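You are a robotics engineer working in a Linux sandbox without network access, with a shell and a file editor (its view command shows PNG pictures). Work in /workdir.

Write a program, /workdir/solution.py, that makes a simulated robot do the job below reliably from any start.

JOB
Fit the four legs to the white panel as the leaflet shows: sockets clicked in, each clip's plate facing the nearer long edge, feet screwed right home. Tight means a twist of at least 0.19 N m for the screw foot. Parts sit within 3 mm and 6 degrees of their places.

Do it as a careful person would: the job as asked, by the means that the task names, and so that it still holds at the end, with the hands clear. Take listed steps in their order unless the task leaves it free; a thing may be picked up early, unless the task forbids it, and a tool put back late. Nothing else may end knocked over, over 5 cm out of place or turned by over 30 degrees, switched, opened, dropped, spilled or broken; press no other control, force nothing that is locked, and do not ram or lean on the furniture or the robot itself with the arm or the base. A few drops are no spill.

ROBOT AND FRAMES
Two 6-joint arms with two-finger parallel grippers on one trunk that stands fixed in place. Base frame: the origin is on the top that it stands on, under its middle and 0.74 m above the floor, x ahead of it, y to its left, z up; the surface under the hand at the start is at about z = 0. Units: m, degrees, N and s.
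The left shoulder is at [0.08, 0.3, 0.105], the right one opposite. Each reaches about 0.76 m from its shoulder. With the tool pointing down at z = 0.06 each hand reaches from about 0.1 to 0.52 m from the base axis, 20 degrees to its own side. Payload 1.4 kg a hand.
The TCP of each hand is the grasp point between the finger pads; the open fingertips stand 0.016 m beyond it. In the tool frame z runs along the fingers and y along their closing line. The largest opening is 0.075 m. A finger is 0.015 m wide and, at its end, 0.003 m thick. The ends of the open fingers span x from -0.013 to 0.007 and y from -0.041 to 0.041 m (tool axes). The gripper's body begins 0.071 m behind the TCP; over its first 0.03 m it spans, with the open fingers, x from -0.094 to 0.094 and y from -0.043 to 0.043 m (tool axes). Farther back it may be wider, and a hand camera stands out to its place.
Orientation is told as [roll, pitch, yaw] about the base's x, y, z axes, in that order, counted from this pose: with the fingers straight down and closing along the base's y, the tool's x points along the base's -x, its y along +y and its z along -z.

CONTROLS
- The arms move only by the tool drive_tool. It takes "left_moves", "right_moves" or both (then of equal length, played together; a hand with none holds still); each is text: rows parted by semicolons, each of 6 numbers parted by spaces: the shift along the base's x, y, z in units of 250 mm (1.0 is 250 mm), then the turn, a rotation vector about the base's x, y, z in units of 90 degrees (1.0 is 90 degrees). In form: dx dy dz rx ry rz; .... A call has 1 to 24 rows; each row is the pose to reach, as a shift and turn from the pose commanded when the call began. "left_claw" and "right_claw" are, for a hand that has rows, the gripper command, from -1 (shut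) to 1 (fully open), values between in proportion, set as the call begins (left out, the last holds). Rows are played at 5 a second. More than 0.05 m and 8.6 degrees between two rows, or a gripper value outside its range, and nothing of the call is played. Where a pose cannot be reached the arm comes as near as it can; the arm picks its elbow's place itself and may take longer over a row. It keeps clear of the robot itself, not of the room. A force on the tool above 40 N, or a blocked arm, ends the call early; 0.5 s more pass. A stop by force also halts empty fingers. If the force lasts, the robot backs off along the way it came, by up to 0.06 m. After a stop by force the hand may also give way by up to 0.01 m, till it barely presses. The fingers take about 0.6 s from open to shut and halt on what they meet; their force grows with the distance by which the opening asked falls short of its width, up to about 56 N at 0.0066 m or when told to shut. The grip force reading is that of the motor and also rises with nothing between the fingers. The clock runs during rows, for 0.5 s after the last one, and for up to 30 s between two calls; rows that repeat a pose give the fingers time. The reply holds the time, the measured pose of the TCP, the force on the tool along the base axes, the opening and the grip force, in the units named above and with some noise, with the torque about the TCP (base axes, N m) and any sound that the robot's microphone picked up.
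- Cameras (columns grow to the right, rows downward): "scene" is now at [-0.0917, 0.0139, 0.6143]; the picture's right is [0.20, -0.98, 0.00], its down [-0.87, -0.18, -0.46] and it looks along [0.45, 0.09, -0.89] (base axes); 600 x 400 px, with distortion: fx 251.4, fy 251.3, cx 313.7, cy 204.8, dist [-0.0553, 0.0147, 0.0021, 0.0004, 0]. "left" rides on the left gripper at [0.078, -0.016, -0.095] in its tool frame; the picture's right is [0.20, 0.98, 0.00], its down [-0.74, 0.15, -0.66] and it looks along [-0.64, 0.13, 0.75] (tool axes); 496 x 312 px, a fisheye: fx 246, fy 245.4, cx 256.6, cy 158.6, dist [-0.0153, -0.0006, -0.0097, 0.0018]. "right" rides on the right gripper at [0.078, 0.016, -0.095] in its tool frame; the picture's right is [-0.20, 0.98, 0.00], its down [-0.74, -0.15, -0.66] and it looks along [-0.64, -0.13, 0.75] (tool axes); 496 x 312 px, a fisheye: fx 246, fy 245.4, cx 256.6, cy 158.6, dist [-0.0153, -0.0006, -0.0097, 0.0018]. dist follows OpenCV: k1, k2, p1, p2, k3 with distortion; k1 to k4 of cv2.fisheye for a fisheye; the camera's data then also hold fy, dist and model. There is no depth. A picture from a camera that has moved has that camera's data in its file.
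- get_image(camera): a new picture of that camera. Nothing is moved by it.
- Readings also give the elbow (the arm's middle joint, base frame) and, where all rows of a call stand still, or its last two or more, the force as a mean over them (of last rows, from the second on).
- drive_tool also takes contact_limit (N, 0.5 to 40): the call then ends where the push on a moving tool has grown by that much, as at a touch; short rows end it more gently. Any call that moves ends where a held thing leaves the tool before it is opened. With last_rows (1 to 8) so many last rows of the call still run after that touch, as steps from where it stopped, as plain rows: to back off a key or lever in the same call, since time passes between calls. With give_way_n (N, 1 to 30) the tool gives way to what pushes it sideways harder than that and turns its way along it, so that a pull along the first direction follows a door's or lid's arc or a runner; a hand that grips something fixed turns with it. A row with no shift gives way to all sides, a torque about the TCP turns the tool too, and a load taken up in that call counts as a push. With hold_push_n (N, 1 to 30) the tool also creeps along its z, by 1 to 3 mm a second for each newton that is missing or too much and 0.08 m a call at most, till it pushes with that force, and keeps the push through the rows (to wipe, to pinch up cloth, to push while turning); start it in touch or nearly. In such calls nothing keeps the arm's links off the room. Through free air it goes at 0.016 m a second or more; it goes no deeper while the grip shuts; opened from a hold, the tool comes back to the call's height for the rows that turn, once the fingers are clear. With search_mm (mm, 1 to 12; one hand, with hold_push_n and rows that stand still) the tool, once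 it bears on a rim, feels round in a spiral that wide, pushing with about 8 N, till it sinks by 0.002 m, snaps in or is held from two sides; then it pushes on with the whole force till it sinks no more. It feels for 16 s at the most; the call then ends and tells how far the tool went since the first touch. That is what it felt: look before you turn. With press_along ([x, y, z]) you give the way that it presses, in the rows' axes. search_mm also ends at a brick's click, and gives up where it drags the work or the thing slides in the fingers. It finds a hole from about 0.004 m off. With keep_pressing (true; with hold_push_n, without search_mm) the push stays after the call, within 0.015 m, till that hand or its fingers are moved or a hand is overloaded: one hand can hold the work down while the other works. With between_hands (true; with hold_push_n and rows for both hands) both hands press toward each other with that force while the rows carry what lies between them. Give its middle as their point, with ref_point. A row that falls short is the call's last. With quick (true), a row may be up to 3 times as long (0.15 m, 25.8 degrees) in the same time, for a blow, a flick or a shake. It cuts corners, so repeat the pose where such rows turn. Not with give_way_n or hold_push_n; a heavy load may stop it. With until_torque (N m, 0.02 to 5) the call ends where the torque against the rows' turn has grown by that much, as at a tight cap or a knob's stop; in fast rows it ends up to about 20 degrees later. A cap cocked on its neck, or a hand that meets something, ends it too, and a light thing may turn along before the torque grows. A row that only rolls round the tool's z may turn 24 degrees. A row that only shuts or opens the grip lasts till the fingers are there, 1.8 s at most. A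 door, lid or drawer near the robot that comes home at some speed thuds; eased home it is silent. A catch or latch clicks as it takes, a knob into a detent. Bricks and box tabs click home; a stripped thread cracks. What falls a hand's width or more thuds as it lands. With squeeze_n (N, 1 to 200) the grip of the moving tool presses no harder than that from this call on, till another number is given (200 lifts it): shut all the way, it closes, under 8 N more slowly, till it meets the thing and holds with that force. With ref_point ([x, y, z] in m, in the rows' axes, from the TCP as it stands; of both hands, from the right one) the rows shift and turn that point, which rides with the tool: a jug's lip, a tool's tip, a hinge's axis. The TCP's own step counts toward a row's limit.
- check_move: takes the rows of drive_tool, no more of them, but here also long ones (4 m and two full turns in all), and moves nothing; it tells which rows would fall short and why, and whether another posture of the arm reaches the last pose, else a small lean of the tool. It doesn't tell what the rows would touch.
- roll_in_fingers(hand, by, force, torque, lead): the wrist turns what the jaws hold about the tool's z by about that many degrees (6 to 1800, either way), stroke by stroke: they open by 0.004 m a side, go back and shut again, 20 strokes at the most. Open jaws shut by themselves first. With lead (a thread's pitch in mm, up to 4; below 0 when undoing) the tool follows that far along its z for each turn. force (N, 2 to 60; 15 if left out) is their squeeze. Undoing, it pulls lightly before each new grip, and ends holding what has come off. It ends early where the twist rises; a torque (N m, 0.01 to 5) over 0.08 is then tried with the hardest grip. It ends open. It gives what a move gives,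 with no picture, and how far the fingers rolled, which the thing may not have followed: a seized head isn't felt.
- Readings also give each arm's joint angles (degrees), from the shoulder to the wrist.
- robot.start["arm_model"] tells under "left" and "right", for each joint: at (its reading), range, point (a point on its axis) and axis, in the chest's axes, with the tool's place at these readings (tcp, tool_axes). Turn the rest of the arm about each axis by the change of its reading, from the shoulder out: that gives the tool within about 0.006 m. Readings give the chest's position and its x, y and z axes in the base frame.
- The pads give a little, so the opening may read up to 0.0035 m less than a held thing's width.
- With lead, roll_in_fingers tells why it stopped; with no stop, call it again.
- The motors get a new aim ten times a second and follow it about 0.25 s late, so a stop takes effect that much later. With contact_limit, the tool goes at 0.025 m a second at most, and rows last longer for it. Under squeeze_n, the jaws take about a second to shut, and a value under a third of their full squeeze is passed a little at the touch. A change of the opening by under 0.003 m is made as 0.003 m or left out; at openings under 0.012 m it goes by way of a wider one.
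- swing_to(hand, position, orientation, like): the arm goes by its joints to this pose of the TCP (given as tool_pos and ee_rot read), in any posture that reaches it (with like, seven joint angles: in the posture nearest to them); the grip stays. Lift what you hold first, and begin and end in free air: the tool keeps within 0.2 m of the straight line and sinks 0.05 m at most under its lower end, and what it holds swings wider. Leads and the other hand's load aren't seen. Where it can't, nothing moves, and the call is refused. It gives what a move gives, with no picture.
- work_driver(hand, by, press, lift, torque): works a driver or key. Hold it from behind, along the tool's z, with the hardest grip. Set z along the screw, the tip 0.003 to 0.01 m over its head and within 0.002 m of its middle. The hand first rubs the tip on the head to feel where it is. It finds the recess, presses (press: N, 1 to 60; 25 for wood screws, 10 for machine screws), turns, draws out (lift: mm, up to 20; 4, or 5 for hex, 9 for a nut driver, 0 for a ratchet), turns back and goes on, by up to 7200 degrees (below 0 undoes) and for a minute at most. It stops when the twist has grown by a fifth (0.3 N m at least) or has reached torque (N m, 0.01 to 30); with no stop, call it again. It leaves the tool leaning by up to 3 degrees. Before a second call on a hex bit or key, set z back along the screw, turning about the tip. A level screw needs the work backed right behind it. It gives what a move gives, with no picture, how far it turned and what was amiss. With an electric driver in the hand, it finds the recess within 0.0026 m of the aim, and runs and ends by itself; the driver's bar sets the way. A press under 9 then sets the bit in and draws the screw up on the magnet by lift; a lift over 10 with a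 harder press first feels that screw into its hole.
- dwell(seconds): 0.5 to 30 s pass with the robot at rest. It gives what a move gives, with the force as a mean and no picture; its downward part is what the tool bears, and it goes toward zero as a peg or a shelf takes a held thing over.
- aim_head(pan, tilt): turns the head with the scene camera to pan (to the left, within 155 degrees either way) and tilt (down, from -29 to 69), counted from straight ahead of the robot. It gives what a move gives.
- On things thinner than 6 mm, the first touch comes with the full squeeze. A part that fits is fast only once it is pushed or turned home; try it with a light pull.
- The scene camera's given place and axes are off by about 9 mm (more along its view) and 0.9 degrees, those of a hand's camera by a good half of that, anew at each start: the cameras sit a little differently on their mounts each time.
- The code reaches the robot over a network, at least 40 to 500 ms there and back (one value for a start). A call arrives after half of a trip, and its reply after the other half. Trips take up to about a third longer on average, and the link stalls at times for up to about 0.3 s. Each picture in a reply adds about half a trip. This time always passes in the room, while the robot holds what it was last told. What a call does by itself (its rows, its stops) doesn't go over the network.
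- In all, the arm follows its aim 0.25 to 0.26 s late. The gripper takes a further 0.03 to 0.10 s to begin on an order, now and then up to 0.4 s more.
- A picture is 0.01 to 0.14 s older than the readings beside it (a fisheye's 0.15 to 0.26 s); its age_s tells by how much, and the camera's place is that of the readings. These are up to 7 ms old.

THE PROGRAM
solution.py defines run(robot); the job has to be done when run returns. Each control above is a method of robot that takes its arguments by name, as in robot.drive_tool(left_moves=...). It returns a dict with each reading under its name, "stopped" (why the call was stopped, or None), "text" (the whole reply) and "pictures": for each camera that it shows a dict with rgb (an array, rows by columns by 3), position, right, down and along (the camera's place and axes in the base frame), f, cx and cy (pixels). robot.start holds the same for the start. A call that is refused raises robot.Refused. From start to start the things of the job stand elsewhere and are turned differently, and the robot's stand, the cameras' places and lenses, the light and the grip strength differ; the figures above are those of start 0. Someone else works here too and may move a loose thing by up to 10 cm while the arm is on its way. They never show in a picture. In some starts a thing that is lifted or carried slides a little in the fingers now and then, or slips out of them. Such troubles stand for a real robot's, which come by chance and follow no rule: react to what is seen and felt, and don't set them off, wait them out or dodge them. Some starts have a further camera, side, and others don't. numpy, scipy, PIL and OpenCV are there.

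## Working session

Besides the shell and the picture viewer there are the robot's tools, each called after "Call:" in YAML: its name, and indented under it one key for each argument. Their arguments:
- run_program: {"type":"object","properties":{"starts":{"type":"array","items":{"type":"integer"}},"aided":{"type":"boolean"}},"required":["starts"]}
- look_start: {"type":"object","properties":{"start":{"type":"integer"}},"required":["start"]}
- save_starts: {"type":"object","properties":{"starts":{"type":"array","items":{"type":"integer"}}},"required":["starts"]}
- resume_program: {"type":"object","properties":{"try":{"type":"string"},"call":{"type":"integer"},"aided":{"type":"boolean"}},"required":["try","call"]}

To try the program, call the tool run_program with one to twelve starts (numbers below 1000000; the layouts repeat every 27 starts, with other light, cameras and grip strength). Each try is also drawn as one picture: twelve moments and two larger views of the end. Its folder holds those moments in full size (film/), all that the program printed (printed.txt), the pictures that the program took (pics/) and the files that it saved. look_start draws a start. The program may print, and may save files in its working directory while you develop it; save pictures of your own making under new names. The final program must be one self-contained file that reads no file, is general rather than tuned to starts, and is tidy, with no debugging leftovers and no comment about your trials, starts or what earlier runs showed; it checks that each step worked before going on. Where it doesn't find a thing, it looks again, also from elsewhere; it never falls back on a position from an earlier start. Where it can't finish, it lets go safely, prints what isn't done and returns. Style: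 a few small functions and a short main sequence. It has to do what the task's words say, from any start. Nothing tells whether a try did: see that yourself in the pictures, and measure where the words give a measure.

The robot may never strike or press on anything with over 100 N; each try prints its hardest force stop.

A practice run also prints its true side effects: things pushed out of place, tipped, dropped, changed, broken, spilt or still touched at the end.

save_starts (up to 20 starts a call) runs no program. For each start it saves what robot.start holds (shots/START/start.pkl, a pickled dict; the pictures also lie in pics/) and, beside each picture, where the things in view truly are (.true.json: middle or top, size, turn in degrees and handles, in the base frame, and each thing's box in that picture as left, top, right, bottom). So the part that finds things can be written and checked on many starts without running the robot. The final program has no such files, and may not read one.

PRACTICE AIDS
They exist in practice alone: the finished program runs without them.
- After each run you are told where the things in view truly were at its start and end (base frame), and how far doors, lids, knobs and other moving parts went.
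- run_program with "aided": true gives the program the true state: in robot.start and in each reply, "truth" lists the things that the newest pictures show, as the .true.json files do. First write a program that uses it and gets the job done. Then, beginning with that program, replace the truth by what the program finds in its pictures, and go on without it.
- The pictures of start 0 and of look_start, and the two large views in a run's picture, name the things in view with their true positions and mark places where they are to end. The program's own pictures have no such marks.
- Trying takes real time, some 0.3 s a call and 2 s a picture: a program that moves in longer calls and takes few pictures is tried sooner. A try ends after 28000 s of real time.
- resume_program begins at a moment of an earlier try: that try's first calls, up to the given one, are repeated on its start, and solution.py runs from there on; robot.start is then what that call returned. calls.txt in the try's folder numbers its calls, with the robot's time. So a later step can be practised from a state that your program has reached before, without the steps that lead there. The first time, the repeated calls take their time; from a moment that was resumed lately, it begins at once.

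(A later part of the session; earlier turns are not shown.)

Call:
run_program:
  starts: [0,1,4,5,12,17]
  aided: true

```text
start 0: the program crashed; ended at 752 s after 656 calls; force stops 0; side effects: none; picture: runs/032_start0/film.png
truly, at the start (base frame, m): leg tube middle [0.125, 0.189, 0.048], turned -131.0 degrees; plinth clip middle [0.259, -0.095, 0.035], turned -90.0 degrees; leg tube middle [0.393, 0.677, 0.048], turned 156.0 degrees; plinth clip middle [0.262, -0.171, 0.035], turned -80.0 degrees; leg tube middle [0.189, 0.696, 0.048], turned 146.0 degrees; plinth clip middle [0.259, -0.245, 0.035], turned -90.0 degrees; leg tube middle [0.482, 0.544, 0.048], turned 68.0 degrees; plinth clip middle [0.287, -0.333, 0.038], turned 174.0 degrees; leg socket middle [0.293, 0.329, 0.02], turned -53.0 degrees; screw foot middle [0.409, -0.085, 0.02], turned 80.0 degrees; screw foot middle [0.209, -0.016, 0.019], turned 143.0 degrees; leg socket middle [0.357, 0.473, 0.034], turned 44.0 degrees; screw foot middle [0.435, -0.28, 0.019], turned 100.0 degrees; leg socket middle [0.265, 0.62, 0.034], turned -90.0 degrees; screw foot middle [0.369, -0.441, 0.019], turned -101.0 degrees; leaflet middle [0.641, 0.038, 0.133], turned -105.0 degrees
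truly, at the end (base frame, m): leg tube middle [0.125, 0.189, 0.048], turned -131.0 degrees; plinth clip middle [0.259, -0.095, 0.035], turned -90.0 degrees; leg tube middle [0.393, 0.677, 0.048], turned 156.0 degrees; plinth clip middle [0.262, -0.171, 0.035], turned -80.0 degrees; leg tube middle [0.189, 0.696, 0.048], turned 146.0 degrees; plinth clip middle [0.259, -0.245, 0.035], turned -90.0 degrees; leg tube middle [0.482, 0.544, 0.048], turned 68.0 degrees; plinth clip middle [0.287, -0.333, 0.038], turned 174.0 degrees; leg socket middle [0.293, 0.329, 0.02], turned -53.0 degrees; screw foot middle [0.409, -0.085, 0.02], turned 80.0 degrees; leg socket middle [0.265, 0.05, 0.027], turned 58.0 degrees; screw foot middle [0.209, -0.016, 0.019], turned 143.0 degrees; leg socket middle [0.405, 0.05, 0.027], turned -21.0 degrees; screw foot middle [0.435, -0.28, 0.019], turned 100.0 degrees; leg socket middle [0.405, 0.25, 0.026], turned -146.0 degrees; screw foot middle [0.369, -0.441, 0.019], turned -101.0 degrees
Traceback (most recent call last):
  File "solution.py", line 1378, in run
    work(bench)
    ~~~~^^^^^^^
  File "solution.py", line 1385, in work
    attempt(bench, add_part, kind, leg)
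    ~~~~~~~^^^^^^^^^^^^^^^^^^^^^^^^^^^^
  File "solution.py", line 1364, in attempt
    return step(bench, *what)
  File "solution.py", line 1225, in add_part
    pick(bench, arm, part, put)
    ~~~~^^^^^^^^^^^^^^^^^^^^^^^
  File "solution.py", line 1061, in pick
    raise Failed('the fingers met something at a %s' % part.kind)
<run_path>.Failed: the fingers met something at a socket

start 1: the program crashed; ended at 857 s after 891 calls; force stops 0; side effects: legs clip3 is still touched; picture: runs/032_start1/film.png
truly, at the start (base frame, m): leg tube middle [0.365, 0.413, 0.048], turned 115.0 degrees; plinth clip middle [0.209, -0.045, 0.035], turned -90.0 degrees; leg tube middle [0.036, 0.451, 0.048], turned 155.0 degrees; plinth clip middle [0.209, -0.122, 0.035], turned -95.0 degrees; leg tube middle [0.41, 0.733, 0.048], turned -107.0 degrees; plinth clip middle [0.286, -0.103, 0.035], turned 51.0 degrees; leg tube middle [0.034, 0.535, 0.048], turned -38.0 degrees; plinth clip middle [0.228, -0.202, 0.039], turned -92.0 degrees; leg socket middle [0.215, 0.445, 0.034], turned -90.0 degrees; screw foot middle [0.178, 0.029, 0.019], turned 92.0 degrees; leg socket middle [0.215, 0.52, 0.034], turned -90.0 degrees; screw foot middle [0.505, -0.023, 0.019], turned -2.0 degrees; leg socket middle [0.136, 0.652, 0.02], turned -175.0 degrees; screw foot middle [0.408, -0.22, 0.019], turned 113.0 degrees; leg socket middle [0.217, 0.75, 0.02], turned 136.0 degrees; screw foot middle [0.099, -0.091, 0.019], turned -165.0 degrees
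truly, at the end (base frame, m): leg tube middle [0.354, 0.101, 0.071], turned 60.0 degrees; plinth clip middle [0.36, 0.3, 0.055], turned 95.0 degrees; leg tube middle [0.215, 0.1, 0.071], turned -19.0 degrees; plinth clip middle [0.209, -0.122, 0.035], turned -95.0 degrees; leg tube middle [0.214, 0.3, 0.071], turned -132.0 degrees; plinth clip middle [0.361, 0.101, 0.056], turned 96.0 degrees; leg tube middle [0.355, 0.3, 0.071], turned -131.0 degrees; plinth clip middle [0.21, 0.1, 0.161], turned -85.0 degrees; leg socket middle [0.355, 0.3, 0.026], turned -133.0 degrees; screw foot middle [0.178, 0.029, 0.019], turned 92.0 degrees; leg socket middle [0.355, 0.1, 0.027], turned 175.0 degrees; screw foot middle [0.505, -0.023, 0.019], turned -2.0 degrees; leg socket middle [0.215, 0.1, 0.026], turned 60.0 degrees; screw foot middle [0.408, -0.22, 0.019], turned 113.0 degrees; leg socket middle [0.215, 0.3, 0.027], turned 102.0 degrees; screw foot middle [0.099, -0.091, 0.019], turned -165.0 degrees
Traceback (most recent call last):
  File "solution.py", line 1364, in attempt
    return step(bench, *what)
  File "solution.py", line 1227, in add_part
    return fit(bench, arm, leg)
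  File "solution.py", line 1211, in fit
    raise Failed('a %s sticks on the way to its place' % kind)
<run_path>.Failed: a clip sticks on the way to its place

During handling of the above exception, another exception occurred:

Traceback (most recent call last):
  File "solution.py", line 1378, in run
    work(bench)
    ~~~~^^^^^^^
  File "solution.py", line 1385, in work
    attempt(bench, add_part, kind, leg)
    ~~~~~~~^^^^^^^^^^^^^^^^^^^^^^^^^^^^
  File "solution.py", line 1369, in attempt
    free_hands(bench)
    ~~~~~~~~~~^^^^^^^
  File "solution.py", line 1352, in free_hands
    set_down(bench, arm, free_spots(bench, arm.held.kind)[0])
    ~~~~~~~~^^^^^^^^^^^^^^^^^^^^^^^^^^^^^^^^^^^^^^^^^^^^^^^^^
  File "solution.py", line 1115, in set_down
    spot = carry_over(bench, arm, spot, LIFT)
  File "solution.py", line 1098, in carry_over
    raise Failed('a %s cannot be put down as it is held' % kind)
<run_path>.Failed: a clip cannot be put down as it is held

start 4: the program crashed; ended at 778 s after 623 calls; force stops 0; side effects: none; picture: runs/032_start4/film.png
truly, at the start (base frame, m): leg tube middle [0.073, 0.478, 0.048], turned 74.0 degrees; plinth clip middle [0.277, -0.048, 0.035], turned 52.0 degrees; leg tube middle [0.366, 0.472, 0.048], turned 73.0 degrees; plinth clip middle [0.253, -0.133, 0.035], turned 2.0 degrees; leg tube middle [0.294, 0.764, 0.048], turned -115.0 degrees; plinth clip middle [0.209, -0.195, 0.035], turned -90.0 degrees; leg tube middle [0.461, 0.581, 0.048], turned -64.0 degrees; plinth clip middle [0.199, -0.262, 0.039], turned 43.0 degrees; leg socket middle [0.237, 0.375, 0.02], turned -146.0 degrees; screw foot middle [0.321, 0.029, 0.019], turned 96.0 degrees; leg socket middle [0.215, 0.52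, 0.034], turned -90.0 degrees; screw foot middle [0.107, 0.119, 0.019], turned 33.0 degrees; leg socket middle [0.387, 0.579, 0.02], turned -103.0 degrees; screw foot middle [0.45, -0.223, 0.019], turned 87.0 degrees; leg socket middle [0.215, 0.67, 0.034], turned -90.0 degrees; screw foot middle [0.258, -0.345, 0.019], turned -32.0 degrees
truly, at the end (base frame, m): leg tube middle [0.073, 0.478, 0.048], turned 74.0 degrees; plinth clip middle [0.277, -0.048, 0.035], turned 52.0 degrees; leg tube middle [0.366, 0.472, 0.048], turned 73.0 degrees; plinth clip middle [0.253, -0.133, 0.035], turned 2.0 degrees; leg tube middle [0.294, 0.764, 0.048], turned -115.0 degrees; plinth clip middle [0.209, -0.195, 0.035], turned -90.0 degrees; leg tube middle [0.461, 0.581, 0.048], turned -64.0 degrees; plinth clip middle [0.199, -0.262, 0.039], turned 43.0 degrees; leg socket middle [0.237, 0.375, 0.02], turned -146.0 degrees; screw foot middle [0.321, 0.029, 0.019], turned 96.0 degrees; leg socket middle [0.355, 0.1, 0.026], turned -173.0 degrees; screw foot middle [0.107, 0.119, 0.019], turned 33.0 degrees; leg socket middle [0.215, 0.1, 0.026], turned -157.0 degrees; screw foot middle [0.45, -0.223, 0.019], turned 87.0 degrees; leg socket middle [0.355, 0.3, 0.026], turned -155.0 degrees; screw foot middle [0.258, -0.345, 0.019], turned -32.0 degrees
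Traceback (most recent call last):
  File "solution.py", line 1378, in run
    work(bench)
    ~~~~^^^^^^^
  File "solution.py", line 1385, in work
    attempt(bench, add_part, kind, leg)
    ~~~~~~~^^^^^^^^^^^^^^^^^^^^^^^^^^^^
  File "solution.py", line 1364, in attempt
    return step(bench, *what)
  File "solution.py", line 1225, in add_part
    pick(bench, arm, part, put)
    ~~~~^^^^^^^^^^^^^^^^^^^^^^^
  File "solution.py", line 1061, in pick
    raise Failed('the fingers met something at a %s' % part.kind)
<run_path>.Failed: the fingers met something at a socket

start 5: the program crashed; ended at 2104 s after 1827 calls; force stops 0; side effects: legs foot2 is still touched; picture: runs/032_start5/film.png
truly, at the start (base frame, m): leg tube middle [0.362, 0.613, 0.048], turned 151.0 degrees; plinth clip middle [0.254, -0.146, 0.035], turned -83.0 degrees; leg tube middle [-0.018, 0.365, 0.048], turned 134.0 degrees; plinth clip middle [0.208, -0.217, 0.035], turned -86.0 degrees; leg tube middle [0.401, 0.313, 0.048], turned -42.0 degrees; plinth clip middle [0.209, -0.295, 0.035], turned -90.0 degrees; leg tube middle [0.06, 0.537, 0.048], turned 78.0 degrees; plinth clip middle [0.209, -0.37, 0.035], turned -90.0 degrees; leg socket middle [0.231, 0.291, 0.022], turned -171.0 degrees; screw foot middle [0.147, -0.005, 0.019], turned 135.0 degrees; leg socket middle [0.215, 0.42, 0.034], turned -90.0 degrees; screw foot middle [0.421, -0.09, 0.019], turned -72.0 degrees; leg socket middle [0.215, 0.495, 0.034], turned -90.0 degrees; screw foot middle [0.334, -0.439, 0.019], turned 38.0 degrees; leg socket middle [0.392, 0.537, 0.02], turned -44.0 degrees; screw foot middle [0.224, -0.494, 0.019], turned -84.0 degrees
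truly, at the end (base frame, m): leg tube middle [0.215, 0.0, 0.071], turned 37.0 degrees; plinth clip middle [0.362, -0.001, 0.056], turned 82.0 degrees; leg tube middle [0.216, 0.2, 0.071], turned -70.0 degrees; plinth clip middle [0.36, 0.2, 0.055], turned 95.0 degrees; leg tube middle [0.358, 0.0, 0.071], turned 36.0 degrees; plinth clip middle [0.209, 0.199, 0.055], turned -83.0 degrees; leg tube middle [0.355, 0.2, 0.071], turned -27.0 degrees; plinth clip middle [0.21, 0.0, 0.055], turned -85.0 degrees; leg socket middle [0.215, 0.2, 0.026], turned -120.0 degrees; screw foot middle [0.147, -0.005, 0.019], turned 135.0 degrees; leg socket middle [0.355, 0.2, 0.026], turned -154.0 degrees; screw foot middle [0.421, -0.09, 0.019], turned -72.0 degrees; leg socket middle [0.355, 0.0, 0.026], turned 164.0 degrees; screw foot middle [0.362, -0.001, 0.115], turned -120.0 degrees; leg socket middle [0.215, 0.0, 0.026], turned -99.0 degrees; screw foot middle [0.224, -0.494, 0.019], turned -84.0 degrees
Traceback (most recent call last):
  File "solution.py", line 1378, in run
    work(bench)
    ~~~~^^^^^^^
  File "solution.py", line 1388, in work
    attempt(bench, screw_home, leg)
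    ~~~~~~~^^^^^^^^^^^^^^^^^^^^^^^^
  File "solution.py", line 1364, in attempt
    return step(bench, *what)
  File "solution.py", line 1331, in screw_home
    twist = np.mean(hand.stroke(np.linspace(22, -22, 7), PUSH, tilt)[-3:]) - idle
                    ~~~~~~~~~~~^^^^^^^^^^^^^^^^^^^^^^^^^^^^^^^^^^^^^
  File "solution.py", line 1291, in stroke
    self.go(start, start, push, tilt, 0.005)
    ~~~~~~~^^^^^^^^^^^^^^^^^^^^^^^^^^^^^^^^^
  File "solution.py", line 1273, in go
    raise Failed('the hand was stopped while it turned a foot')
<run_path>.Failed: the hand was stopped while it turned a foot

start 12: the program crashed; ended at 1321 s after 1090 calls; force stops 0; side effects: none; picture: runs/032_start12/film.png
truly, at the start (base frame, m): leg tube middle [0.449, 0.416, 0.048], turned -33.0 degrees; plinth clip middle [0.259, 0.005, 0.035], turned -90.0 degrees; plinth clip middle [0.286, -0.074, 0.039], turned -51.0 degrees; leg tube middle [0.201, 0.629, 0.048], turned 20.0 degrees; plinth clip middle [0.365, -0.084, 0.035], turned 99.0 degrees; leg tube middle [0.014, 0.474, 0.048], turned -21.0 degrees; plinth clip middle [0.259, -0.22, 0.035], turned -90.0 degrees; leg socket middle [0.265, 0.495, 0.034], turned -90.0 degrees; screw foot middle [0.142, 0.07, 0.019], turned 170.0 degrees; leg socket middle [0.414, 0.542, 0.022], turned 130.0 degrees; screw foot middle [0.437, 0.036, 0.019], turned 38.0 degrees; leg socket middle [0.265, 0.645, 0.034], turned -90.0 degrees; screw foot middle [0.172, -0.235, 0.019], turned -4.0 degrees; leg socket middle [0.363, 0.727, 0.034], turned 23.0 degrees; screw foot middle [0.402, -0.272, 0.02], turned 138.0 degrees; leaflet middle [0.608, 0.209, 0.133], turned -84.0 degrees
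truly, at the end (base frame, m): leg tube middle [0.405, 0.351, 0.071], turned -39.0 degrees; plinth clip middle [0.411, 0.352, 0.055], turned 97.0 degrees; leg tube middle [0.265, 0.351, 0.071], turned -7.0 degrees; plinth clip middle [0.259, 0.151, 0.055], turned -85.0 degrees; leg tube middle [0.404, 0.15, 0.071], turned -63.0 degrees; plinth clip middle [0.41, 0.151, 0.055], turned 95.0 degrees; leg tube middle [0.265, 0.15, 0.071], turned -176.0 degrees; plinth clip middle [0.051, -0.124, 0.009], turned -88.0 degrees; leg socket middle [0.405, 0.15, 0.026], turned -157.0 degrees; screw foot middle [0.142, 0.07, 0.019], turned 170.0 degrees; leg socket middle [0.265, 0.35, 0.026], turned -168.0 degrees; screw foot middle [0.437, 0.036, 0.019], turned 38.0 degrees; leg socket middle [0.405, 0.35, 0.026], turned -136.0 degrees; screw foot middle [0.172, -0.235, 0.019], turned -4.0 degrees; leg socket middle [0.265, 0.15, 0.026], turned -42.0 degrees; screw foot middle [0.402, -0.272, 0.02], turned 138.0 degrees
Traceback (most recent call last):
  File "solution.py", line 1378, in run
    work(bench)
    ~~~~^^^^^^^
  File "solution.py", line 1385, in work
    attempt(bench, add_part, kind, leg)
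    ~~~~~~~^^^^^^^^^^^^^^^^^^^^^^^^^^^^
  File "solution.py", line 1364, in attempt
    return step(bench, *what)
  File "solution.py", line 1224, in add_part
    arm, part, put, spot = next_move(bench, kind, leg)
                           ~~~~~~~~~^^^^^^^^^^^^^^^^^^
  File "solution.py", line 1017, in next_move
    raise Failed('no %s can be got to its place' % kind)
<run_path>.Failed: no clip can be got to its place

start 17: the program crashed; ended at 2485 s after 2087 calls; force stops 0; side effects: legs foot2 is still touched; picture: runs/032_start17/film.png
truly, at the start (base frame, m): leg tube middle [0.476, 0.363, 0.048], turned 44.0 degrees; plinth clip middle [0.259, -0.145, 0.035], turned -90.0 degrees; leg tube middle [0.073, 0.506, 0.048], turned -152.0 degrees; plinth clip middle [0.262, -0.221, 0.035], turned -88.0 degrees; leg tube middle [0.514, 0.519, 0.048], turned -113.0 degrees; plinth clip middle [0.261, -0.294, 0.035], turned -93.0 degrees; leg tube middle [0.411, 0.464, 0.048], turned 156.0 degrees; plinth clip middle [0.259, -0.37, 0.035], turned -90.0 degrees; leg socket middle [0.196, 0.331, 0.02], turned 39.0 degrees; screw foot middle [0.43, -0.176, 0.019], turned 26.0 degrees; leg socket middle [0.205, 0.417, 0.022], turned -118.0 degrees; screw foot middle [0.424, -0.34, 0.019], turned 76.0 degrees; leg socket middle [0.265, 0.495, 0.034], turned -90.0 degrees; screw foot middle [0.148, -0.085, 0.019], turned 98.0 degrees; screw foot middle [0.154, -0.248, 0.019], turned -148.0 degrees; leaflet middle [0.642, 0.066, 0.133], turned -72.0 degrees
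truly, at the end (base frame, m): leg tube middle [0.405, 0.199, 0.071], turned 18.0 degrees; plinth clip middle [0.259, -0.002, 0.056], turned -84.0 degrees; leg tube middle [0.266, -0.001, 0.071], turned 63.0 degrees; plinth clip middle [0.412, 0.2, 0.055], turned 96.0 degrees; leg tube middle [0.264, 0.199, 0.071], turned -169.0 degrees; plinth clip middle [0.258, 0.2, 0.055], turned -86.0 degrees; leg tube middle [0.407, -0.001, 0.071], turned -154.0 degrees; plinth clip middle [0.412, -0.002, 0.055], turned 73.0 degrees; leg socket middle [0.265, 0.2, 0.026], turned -69.0 degrees; screw foot middle [0.43, -0.176, 0.019], turned 26.0 degrees; leg socket middle [0.265, 0.0, 0.027], turned 51.0 degrees; screw foot middle [0.424, -0.34, 0.019], turned 76.0 degrees; leg socket middle [0.405, 0.0, 0.026], turned 162.0 degrees; screw foot middle [0.409, -0.002, 0.115], turned -100.0 degrees; leg socket middle [0.405, 0.2, 0.026], turned -8.0 degrees; screw foot middle [0.154, -0.248, 0.019], turned -148.0 degrees
Traceback (most recent call last):
  File "solution.py", line 1378, in run
    work(bench)
    ~~~~^^^^^^^
  File "solution.py", line 1388, in work
    attempt(bench, screw_home, leg)
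    ~~~~~~~^^^^^^^^^^^^^^^^^^^^^^^^
  File "solution.py", line 1364, in attempt
    return step(bench, *what)
  File "solution.py", line 1331, in screw_home
    twist = np.mean(hand.stroke(np.linspace(22, -22, 7), PUSH, tilt)[-3:]) - idle
                    ~~~~~~~~~~~^^^^^^^^^^^^^^^^^^^^^^^^^^^^^^^^^^^^^
  File "solution.py", line 1291, in stroke
    self.go(start, start, push, tilt, 0.005)
    ~~~~~~~^^^^^^^^^^^^^^^^^^^^^^^^^^^^^^^^^
  File "solution.py", line 1273, in go
    raise Failed('the hand was stopped while it turned a foot')
<run_path>.Failed: the hand was stopped while it turned a foot
```

```bash
cd /workdir; wc -l src/*.py; cat src/y_main.py src/m_screw.py
```

```text
  116 src/a_geom.py
   75 src/b_view.py
  154 src/c_arm.py
  101 src/d_room.py
  154 src/e_cal.py
  135 src/f_parts.py
   84 src/g_grasp.py
   83 src/h_survey.py
   74 src/i_bench.py
   45 src/j_plan.py
  102 src/k_carry.py
  108 src/l_fit.py
  112 src/m_screw.py
   49 src/y_main.py
   57 src/z_debug.py
 1449 total
# ---------------------------------------------------------------- the job

def free_hands(bench):
    """After a mishap: lifts the hands, and sets down what they hold."""
    for arm in bench.arms:
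        if arm.held and holds(arm, arm.held.kind):
            arm.push(0)
            arm.slide_to(shift(z=max(0, 0.15 - held_end(arm)[2]) * (held_end(arm)[2] < 0.13)) @ arm.tool)
            set_down(bench, arm, free_spots(bench, arm.held.kind)[0])
        elif abs(arm.aim - mirrored(arm, PARKED)).max() > 1:
            arm.follow([arm.joints], 0.01)
            arm.grip(min(arm.width + 0.018, OPEN) if arm.width < 0.048 else OPEN)
            arm.held = None
            arm.slide_to(shift(z=0.03) @ arm.tool)


def attempt(bench, step, *what):
    """Does a step; where it goes wrong, the table is looked over and it is begun anew."""
    for tries_left in 3, 2, 1, 0:
        try:
            return step(bench, *what)
        except Failed as trouble:
            DEBUG('FAILED', trouble)
            if not tries_left:
                raise
            free_hands(bench)
            bench.survey()


def run(robot):
    bench = Bench(Spy(robot))
    bench.calibrate()
    bench.survey()
    CHECK(bench)
    work(bench)


def work(bench):
    for kind in KINDS:
        for leg in range(4):
            if kind not in bench.legs[leg]:
                attempt(bench, add_part, kind, leg)
                CHECK(bench)
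            if kind == 'foot' and bench.legs[leg]['foot'].pose[2, 3] > 0.1:
                attempt(bench, screw_home, leg)
                CHECK(bench)
    bench.park()


# ---------------------------------------------------------------- screwing a foot home

HOME = 0.0775  # the lower end of a foot that is home, over the panel
THREAD = 1150  # degrees that run a foot down, with some to spare
TIGHT = 0.19


class Twister:
    """A hand at a leg's foot. The tube stands loose in its socket, and only friction keeps it from turning along:
    pressing down is enough to run the foot in, and for the last twist the tube is also wedged over to one side."""

    def __init__(self, bench, leg):
        self.hole, self.parts, self.give = bench.hole(leg), bench.legs[leg], 0
        entry = np.searchsorted(LEANS, np.maximum(LEANS, 15))  # an upright hand cannot rise far near the shoulder
        choices = []
        for arm in bench.arms:
            blocks = bench.blocks(arm, self.parts['foot'])
            entering, turning, wedging = (grasp_risks(arm, 'foot', self.foot(0, tilt), blocks, lift, 0, push)
                                          for tilt, lift, push in ((0, 0.035, 0), (0, 0, 18), (7, 0, PUSH)))
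            for half in 3, 4, 5, 6:
                risk = np.max([entering[entry], ndimage.maximum_filter1d(turning, 2 * half + 1, mode='wrap'),
                               ndimage.maximum_filter1d(wedging, 5, mode='wrap')], 0) + 24 / half
                choices.append((risk.min(), arm, 10 * half, *np.unravel_index(risk.argmin(), risk.shape)))
        risk, self.arm, self.half, lean, spin = min(choices, key=lambda choice: choice[0])
        if risk == np.inf:
            raise Failed('a foot cannot be turned')
        self.grasp = grasps('foot')[lean, spin]
        self.above = shift(z=0.035) @ self.foot(0) @ grasps('foot')[entry[lean], spin]
        DEBUG('screw leg', leg, 'risk', risk - 240 / self.half, self.arm.side, 'half', self.half, 'lean', LEANS[lean], self.arm.readings_for(self.foot(0) @ self.grasp).round())

    def foot(self, angles, tilt=0):
        """The foot's pose with the tube tipped over its lower edge, toward the clip's plate."""
        edge = shift(0.016 * np.sign(tilt), 0, SEAT['tube'])
        return self.hole @ edge @ turn(y=tilt) @ inv(edge) @ shift(z=HOME - 0.0015) @ turn(z=angles)

    def go(self, start, end, push=0, tilt=0, step=0.04):
        """Turns the hand about the leg, pressing on the foot."""
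        feet = self.foot(np.linspace(start, end, 2 + int(abs(end - start) / 10))[1:], tilt)
        joints = self.arm.readings_for(feet @ self.grasp)
        force, moment = [[3 * (tilt > 0), 0, -push], [0, max(0.1 * tilt - 0.2, 0), 0]] @ self.hole[:3, :3].T
        if not self.arm.follow(joints + self.give + self.arm.lead(joints, place(feet @ shift(z=0.031)), force, moment), step):
            raise Failed('the hand was stopped while it turned a foot')

    def twist(self):
        """The twist that the hand feels about the foot."""
        cap = place(self.arm.tool @ inv(self.grasp) @ shift(z=0.031))
        return (self.arm.torque + np.cross(place(self.arm.tool) - cap, self.arm.force))[2]

    def stroke(self, angles, push, tilt=0):
        """Grips the foot and turns it through some angles; gives the twist at each after the first."""
        arm, start, end = self.arm, angles[0], angles[-1]
        self.go(self.angle, start)
        arm.settle(self.foot(start) @ self.grasp, 0.0015, 2)
        arm.grip(0)
        if not holds(arm, 'foot'):
            raise Failed('the fingers missed a foot')
        self.go(start, start, 0.8 * push if tilt else push, step=0.015)
        if tilt:
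            self.give = arm.joints - arm.readings_for(self.foot(start) @ self.grasp)
            self.go(start, start, push, tilt, 0.005)
        twists = []
        for before, after in zip(angles, angles[1:]):
            self.go(before, after, push, tilt)
            twists.append(self.twist())
        DEBUG('   stroke', start, end, push, tilt, np.round(twists, 2), arm.force, MM(place(arm.tool) - place(self.foot(end, tilt) @ self.grasp)), LEG(self, True) if tilt else '')
        if tilt:
            self.go(end, end, 0.9 * push, step=0.01)
        self.give, self.angle = 0, end
        self.go(end, end, 2, step=0.015)
        arm.grip(opening('foot'))
        return twists

    def clip_yaw(self):
        """How far the clip's plate faces askew, as seen from both sides; nan where it is not to be seen."""
        views = []
        for angle in sorted([-self.half, self.half], key=lambda angle: abs(angle - self.angle)):
            self.go(self.angle, angle)
            self.angle = angle
            views.append(self.arm.look())
        pose, score = find_fitted(views, self.parts, 'clip', [0.0015] * 3 + [1, 1, 6], range(-24, 17, 8))
        DEBUG('  clip', score, yaw_of(inv(self.hole) @ pose), MM(place(pose) - place(self.parts['clip'].pose)), LEG(self))
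        KEEP('clip', views, Part('clip', pose))
        return yaw_of(inv(self.hole) @ pose) if score > 0.3 else np.nan


def screw_home(bench, leg):
    """Runs a foot down, tightens it, and turns the clip back to face the edge."""
    hand = Twister(bench, leg)
    arm, half = hand.arm, hand.half
    bench.park(but=arm)
    arm.grip(opening('foot'))
    bench.travel(arm, arm.readings_for(hand.above))
    if not arm.slide_to(hand.foot(0) @ hand.grasp):
        raise Failed('the fingers met something at a foot')
    hand.angle = 0
    idle = np.median([hand.stroke([half, 0, -half], 18) for _ in range(0, THREAD, 2 * half - 7)])
    hand.parts['foot'].pose = hand.hole @ shift(z=HOME)
    hand.clip_yaw()  # DEBUG
    for tilt in 6, 6.5, 7, 8:
        twist = np.mean(hand.stroke(np.linspace(22, -22, 7), PUSH, tilt)[-3:]) - idle
        DEBUG('  twist', twist, 'idle', idle)
        if twist > TIGHT + 0.02:
            break
    for _ in range(4):
        yaw = hand.clip_yaw()
        if not abs(yaw) > 2.5:
            break
        hand.stroke([0.6 * yaw, -0.6 * yaw], 10, -4.5)
    hand.go(hand.angle, 0)
    arm.slide_to(hand.above)
```

```bash
cd /workdir; cat src/k_carry.py src/l_fit.py
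```

```text
# ---------------------------------------------------------------- picking up and putting down

def best_grasp(bench, arm, part, put, stay):
    """The tool's pose for a grasp that also suits putting the part down; stay favours the hand's present turn."""
    tools = (part.pose @ grasps(part.kind)).reshape(-1, 4, 4)
    risk = paired(part.kind, grasp_risks(arm, part.kind, part.pose, bench.blocks(arm, part)), put).ravel()
    risk += stay * norm(turn_between(arm.tool, tools))
    if risk.min() == np.inf:
        raise Failed('a %s cannot be grasped' % part.kind)
    DEBUG('  grasp lean', LEANS[risk.argmin() // len(SPINS)], 'risk', risk.min(), arm.readings_for(tools[risk.argmin()]).round())
    return tools[risk.argmin()]


def home_in(bench, arm, part, put):
    """Nears a part in stages, finding it anew at each; gives the tool's pose for the grasp."""
    tool, views = best_grasp(bench, arm, part, put, 0), []
    for back in BACK, 0.04, 0.03:
        bench.travel(arm, arm.readings_for(backed(tool, back)))
        views.append(arm.look())
        pose, score = find_part(views, part.kind, part.middle, 0.005 if views[1:] else 0.02)
        DEBUG('  look', score, TRUE(Part(part.kind, pose), True))
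        if score < 0.35:
            KEEP('lost', views, part)
            raise Failed('a %s is no longer where it was' % part.kind)
        part.pose = pose
        tool = best_grasp(bench, arm, part, put, 0.05 * len(views))
    KEEP('pick', views, part)
    return tool


def holds(arm, kind):
    return abs(arm.width - GRIP_WIDTH[kind]) < 0.004


def pick(bench, arm, part, put):
    bench.park(but=arm)
    arm.grip(opening(part.kind))
    tool = home_in(bench, arm, part, put)
    if not (arm.slide_to(backed(tool, 0.03)) and arm.slide_to(tool, 0.01)):
        raise Failed('the fingers met something at a %s' % part.kind)
    arm.settle(tool, 0.001)
    before = MM(place(arm.tool) - place(tool))  # DEBUG
    arm.grip(0, 25 if part.kind == 'clip' else 200)
    DEBUG('  shut', before, MM(place(arm.tool) - place(tool)), MM(arm.width))
    if not holds(arm, part.kind):
        raise Failed('the fingers missed a %s' % part.kind)
    bench.loose.remove(part)
    arm.held = Part(part.kind, inv(arm.tool) @ part.pose)
    arm.held.pose[1, 3] -= arm.held.middle[1]
    arm.slide_to(shift(z=LIFT) @ arm.tool, 0.016)
    look_at_load(arm)


def look_at_load(arm):
    """Finds how the held part sits in the fingers; gives the view with that part ruled out."""
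    kind, view = arm.held.kind, arm.look()
    if not holds(arm, kind):
        raise Failed('a %s slipped from the fingers' % kind)
    view.over_wood = False
    pose, score = refine([view], kind, view.tool @ arm.held.pose, [0.0025] * 3 + [2, 2, 2 * (kind == 'clip')])
    DEBUG('  load', score, MM(place(inv(view.tool) @ pose) - place(arm.held.pose)), turn_between(arm.held.pose, inv(view.tool) @ pose).round(1), MM(arm.width), TRUE(Part(kind, pose), True))
    KEEP('load', [view], Part(kind, view.tool @ arm.held.pose))
    arm.held.pose = inv(view.tool) @ pose
    Part(kind, pose).hide_in(view)
    return view


def carry_over(bench, arm, target, height, push=0):
    """Carries the held part to a height over a pose; gives that pose, spun as suits the arm best."""
    kind = arm.held.kind
    poses = target @ turn(z=SPINS[:1] if kind == 'clip' else SPINS)
    tools = poses @ inv(arm.held.pose)
    risk = risks(arm, [tools, shift(z=height) @ tools], bench.blocks(arm), opening(kind), push)
    goal = arm.readings_for(shift(z=height) @ tools[risk.argmin()])
    DEBUG('  carry risk', risk.min(), goal.round())
    if joint_room(goal) < 0 or risk.min() == np.inf and kind != 'clip':
        raise Failed('a %s cannot be put down as it is held' % kind)
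    bench.travel(arm, goal)
    return poses[risk.argmin()]


def let_go(arm, lift):
    """Opens the fingers and lifts the hand; gives the part as it was left."""
    arm.push(0)
    part = Part(arm.held.kind, arm.tool @ arm.held.pose)
    arm.grip(opening(part.kind))
    arm.held, tool = None, arm.tool
    arm.slide_to(shift(z=0.012) @ tool, 0.007)
    arm.slide_to(shift(z=lift) @ tool, 0.02)
    return part


def set_down(bench, arm, spot):
    spot = carry_over(bench, arm, spot, LIFT)
    look_at_load(arm)
    tool = spot @ inv(arm.held.pose)
    if arm.slide_to(shift(z=0.008) @ tool):
        arm.slide_to(shift(z=-0.004) @ tool, 0.003)
    DEBUG('  down', MM(place(arm.tool) - place(tool)), arm.force)
    bench.loose.append(let_go(arm, LIFT))


# ---------------------------------------------------------------- fitting a part

UNDER = {'tube': 'socket', 'clip': 'tube', 'foot': 'tube'}
CAPTURE = {'socket': 0.0012, 'tube': 0.0013, 'clip': 0.0007, 'foot': 0.0016}  # how far off a part still goes in
CLIP_LEAD = 5  # screwing the foot home turns the clip back by about so many degrees


def find_fitted(views, parts, kind, freedom, yaws=(0,)):
    """Refines the pose of one of a leg's parts, with those that hide it ruled out."""
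    views = [copy.copy(view) for view in views]
    for view in views:
        view.free, view.over_wood = view.free.copy(), False
        for other in parts.values():
            if other.kind != kind and (other.kind, kind) not in (('socket', 'clip'), ('tube', 'foot')):
                other.hide_in(view, 0.025 * (kind == 'clip' and other.kind == 'tube'))
    return max((refine(views, kind, parts[kind].pose @ turn(z=yaw), freedom) for yaw in yaws), key=lambda fit: fit[1])


def mouth_shift(bench, view, kind, leg):
    """How far from its expected place the view shows what the part goes into."""
    if kind == 'socket':
        expected, mouth = bench.panel, HOLES[leg]
        pose, score = refine([view], 'panel', expected, [0.002] * 3 + [0.4] * 3)
    else:
        expected, mouth = bench.hole(leg) @ shift(z=SEAT[UNDER[kind]]), [0, 0, HEIGHT[UNDER[kind]]]
        pose, score = find_fitted([view], bench.legs[leg], UNDER[kind], [0.0015] * 3 + [0.5, 0.5, 0])
        DEBUG('  under', TRUE(Part(UNDER[kind], pose), True))
    DEBUG('  mouth', score, MM((apply(pose, [mouth]) - apply(expected, [mouth]))[0]))
    return (apply(pose, [mouth]) - apply(expected, [mouth]))[0] * (score > 0.25)


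def held_end(arm):
    return place(arm.tool @ arm.held.pose)


def click_in(arm, mouth):
    """Presses the socket down harder and harder, unless it stands on the rim; tells whether it clicked home."""
    clicks = arm.clicks
    for force in 10, 18, 24, 30, PUSH, PUSH + 3:
        pushed = arm.push(force)
        DEBUG('    push', force, MM(held_end(arm) - mouth), arm.force)
        if arm.clicks > clicks or not pushed or force > 10 and held_end(arm)[2] > mouth[2] - 0.002:
            break
    arm.push(force / 2)
    arm.push(3)
    return arm.clicks > clicks


def feel_in(arm, seat):
    """Lowers the held part past the mouth. Where it lands on the rim, it is tried at the spot that is then the
    likeliest. Gives the seat as it was felt."""
    kind, spots = arm.held.kind, lattice(*[np.linspace(-0.006, 0.006, 41)] * 2, [0])
    odds, hover = (1 + (norm(spots) / 0.002) ** 2) ** -2, 0.005
    mouth = shift(z=ENTRY[kind]) @ seat
    for hop in range(1, 31):
        tool = shift(*spots[ndimage.gaussian_filter(odds.reshape(41, 41), 2.5).argmax()]) @ mouth @ inv(arm.held.pose)
        arm.slide_to(shift(z=hover) @ tool, 0.008)
        arm.settle(shift(z=hover) @ tool, 0.0006, 3)
        went = arm.slide_to(shift(z=-0.005 if kind == 'socket' else -0.01) @ tool, 0.003)
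        if kind == 'socket':
            went = click_in(arm, place(mouth))
        landed = held_end(arm) - place(mouth)
        DEBUG('   hop', MM(place(tool @ arm.held.pose) - place(mouth))[:2], went, MM(landed), arm.force)
        if went:
            return shift(*landed[:2]) @ seat
        odds *= 1 - 0.9 * np.exp(-(norm((spots - landed)[:, :2]) / CAPTURE[kind]) ** 4)
        hover = np.clip(landed[2] + 0.0035, 0.002, 0.012)
        arm.push(0)
        if hop % 5 == 0 or not holds(arm, kind):
            arm.slide_to(shift(z=0.015) @ tool)
            look_at_load(arm)
    raise Failed('a %s does not go into its place' % kind)


def fit(bench, arm, leg):
    """Puts the held part onto a leg, and checks that it stays there."""
    kind = arm.held.kind
    seat = bench.hole(leg) @ shift(z=SEAT[kind]) @ turn(z=CLIP_LEAD)
    seat = carry_over(bench, arm, seat, ENTRY[kind] + OVER, PUSH * (kind == 'socket'))
    arm.slide_to(shift(z=ENTRY[kind] + 0.02) @ seat @ inv(arm.held.pose))
    view = look_at_load(arm)
    tool = feel_in(arm, shift(*mouth_shift(bench, view, kind, leg)) @ seat) @ inv(arm.held.pose)
    if kind != 'socket':
        arm.slide_to(shift(z=0.003) @ tool, 0.008)
        arm.slide_to(shift(z=-0.003) @ tool, 0.003)
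    DEBUG('  seated', MM(place(arm.tool) - place(tool)), arm.force)
    if place(arm.tool)[2] - place(tool)[2] > 0.005:
        raise Failed('a %s sticks on the way to its place' % kind)
    let_go(arm, ENTRY[kind] + OVER)
    parts = bench.legs[leg]
    parts[kind] = Part(kind, seat)
    view = arm.look()
    pose, score = find_fitted([view], parts, kind, [0.0015] * 3 + [1, 1, 5 * (kind == 'clip')])
    DEBUG('  fitted', score, MM(place(pose) - place(seat)), turn_between(seat, pose).round(1), TRUE(Part(kind, pose), True))
    KEEP('fitted%d' % leg, [view], parts[kind])


def add_part(bench, kind, leg):
    """Gets a part to a leg, by way of a spot between the arms where one grasp will not do."""
    for _ in range(3):
        arm, part, put, spot = next_move(bench, kind, leg)
        pick(bench, arm, part, put)
        if spot is None:
            return fit(bench, arm, leg)
        set_down(bench, arm, spot)
    raise Failed('no %s can be got to its place' % kind)
```

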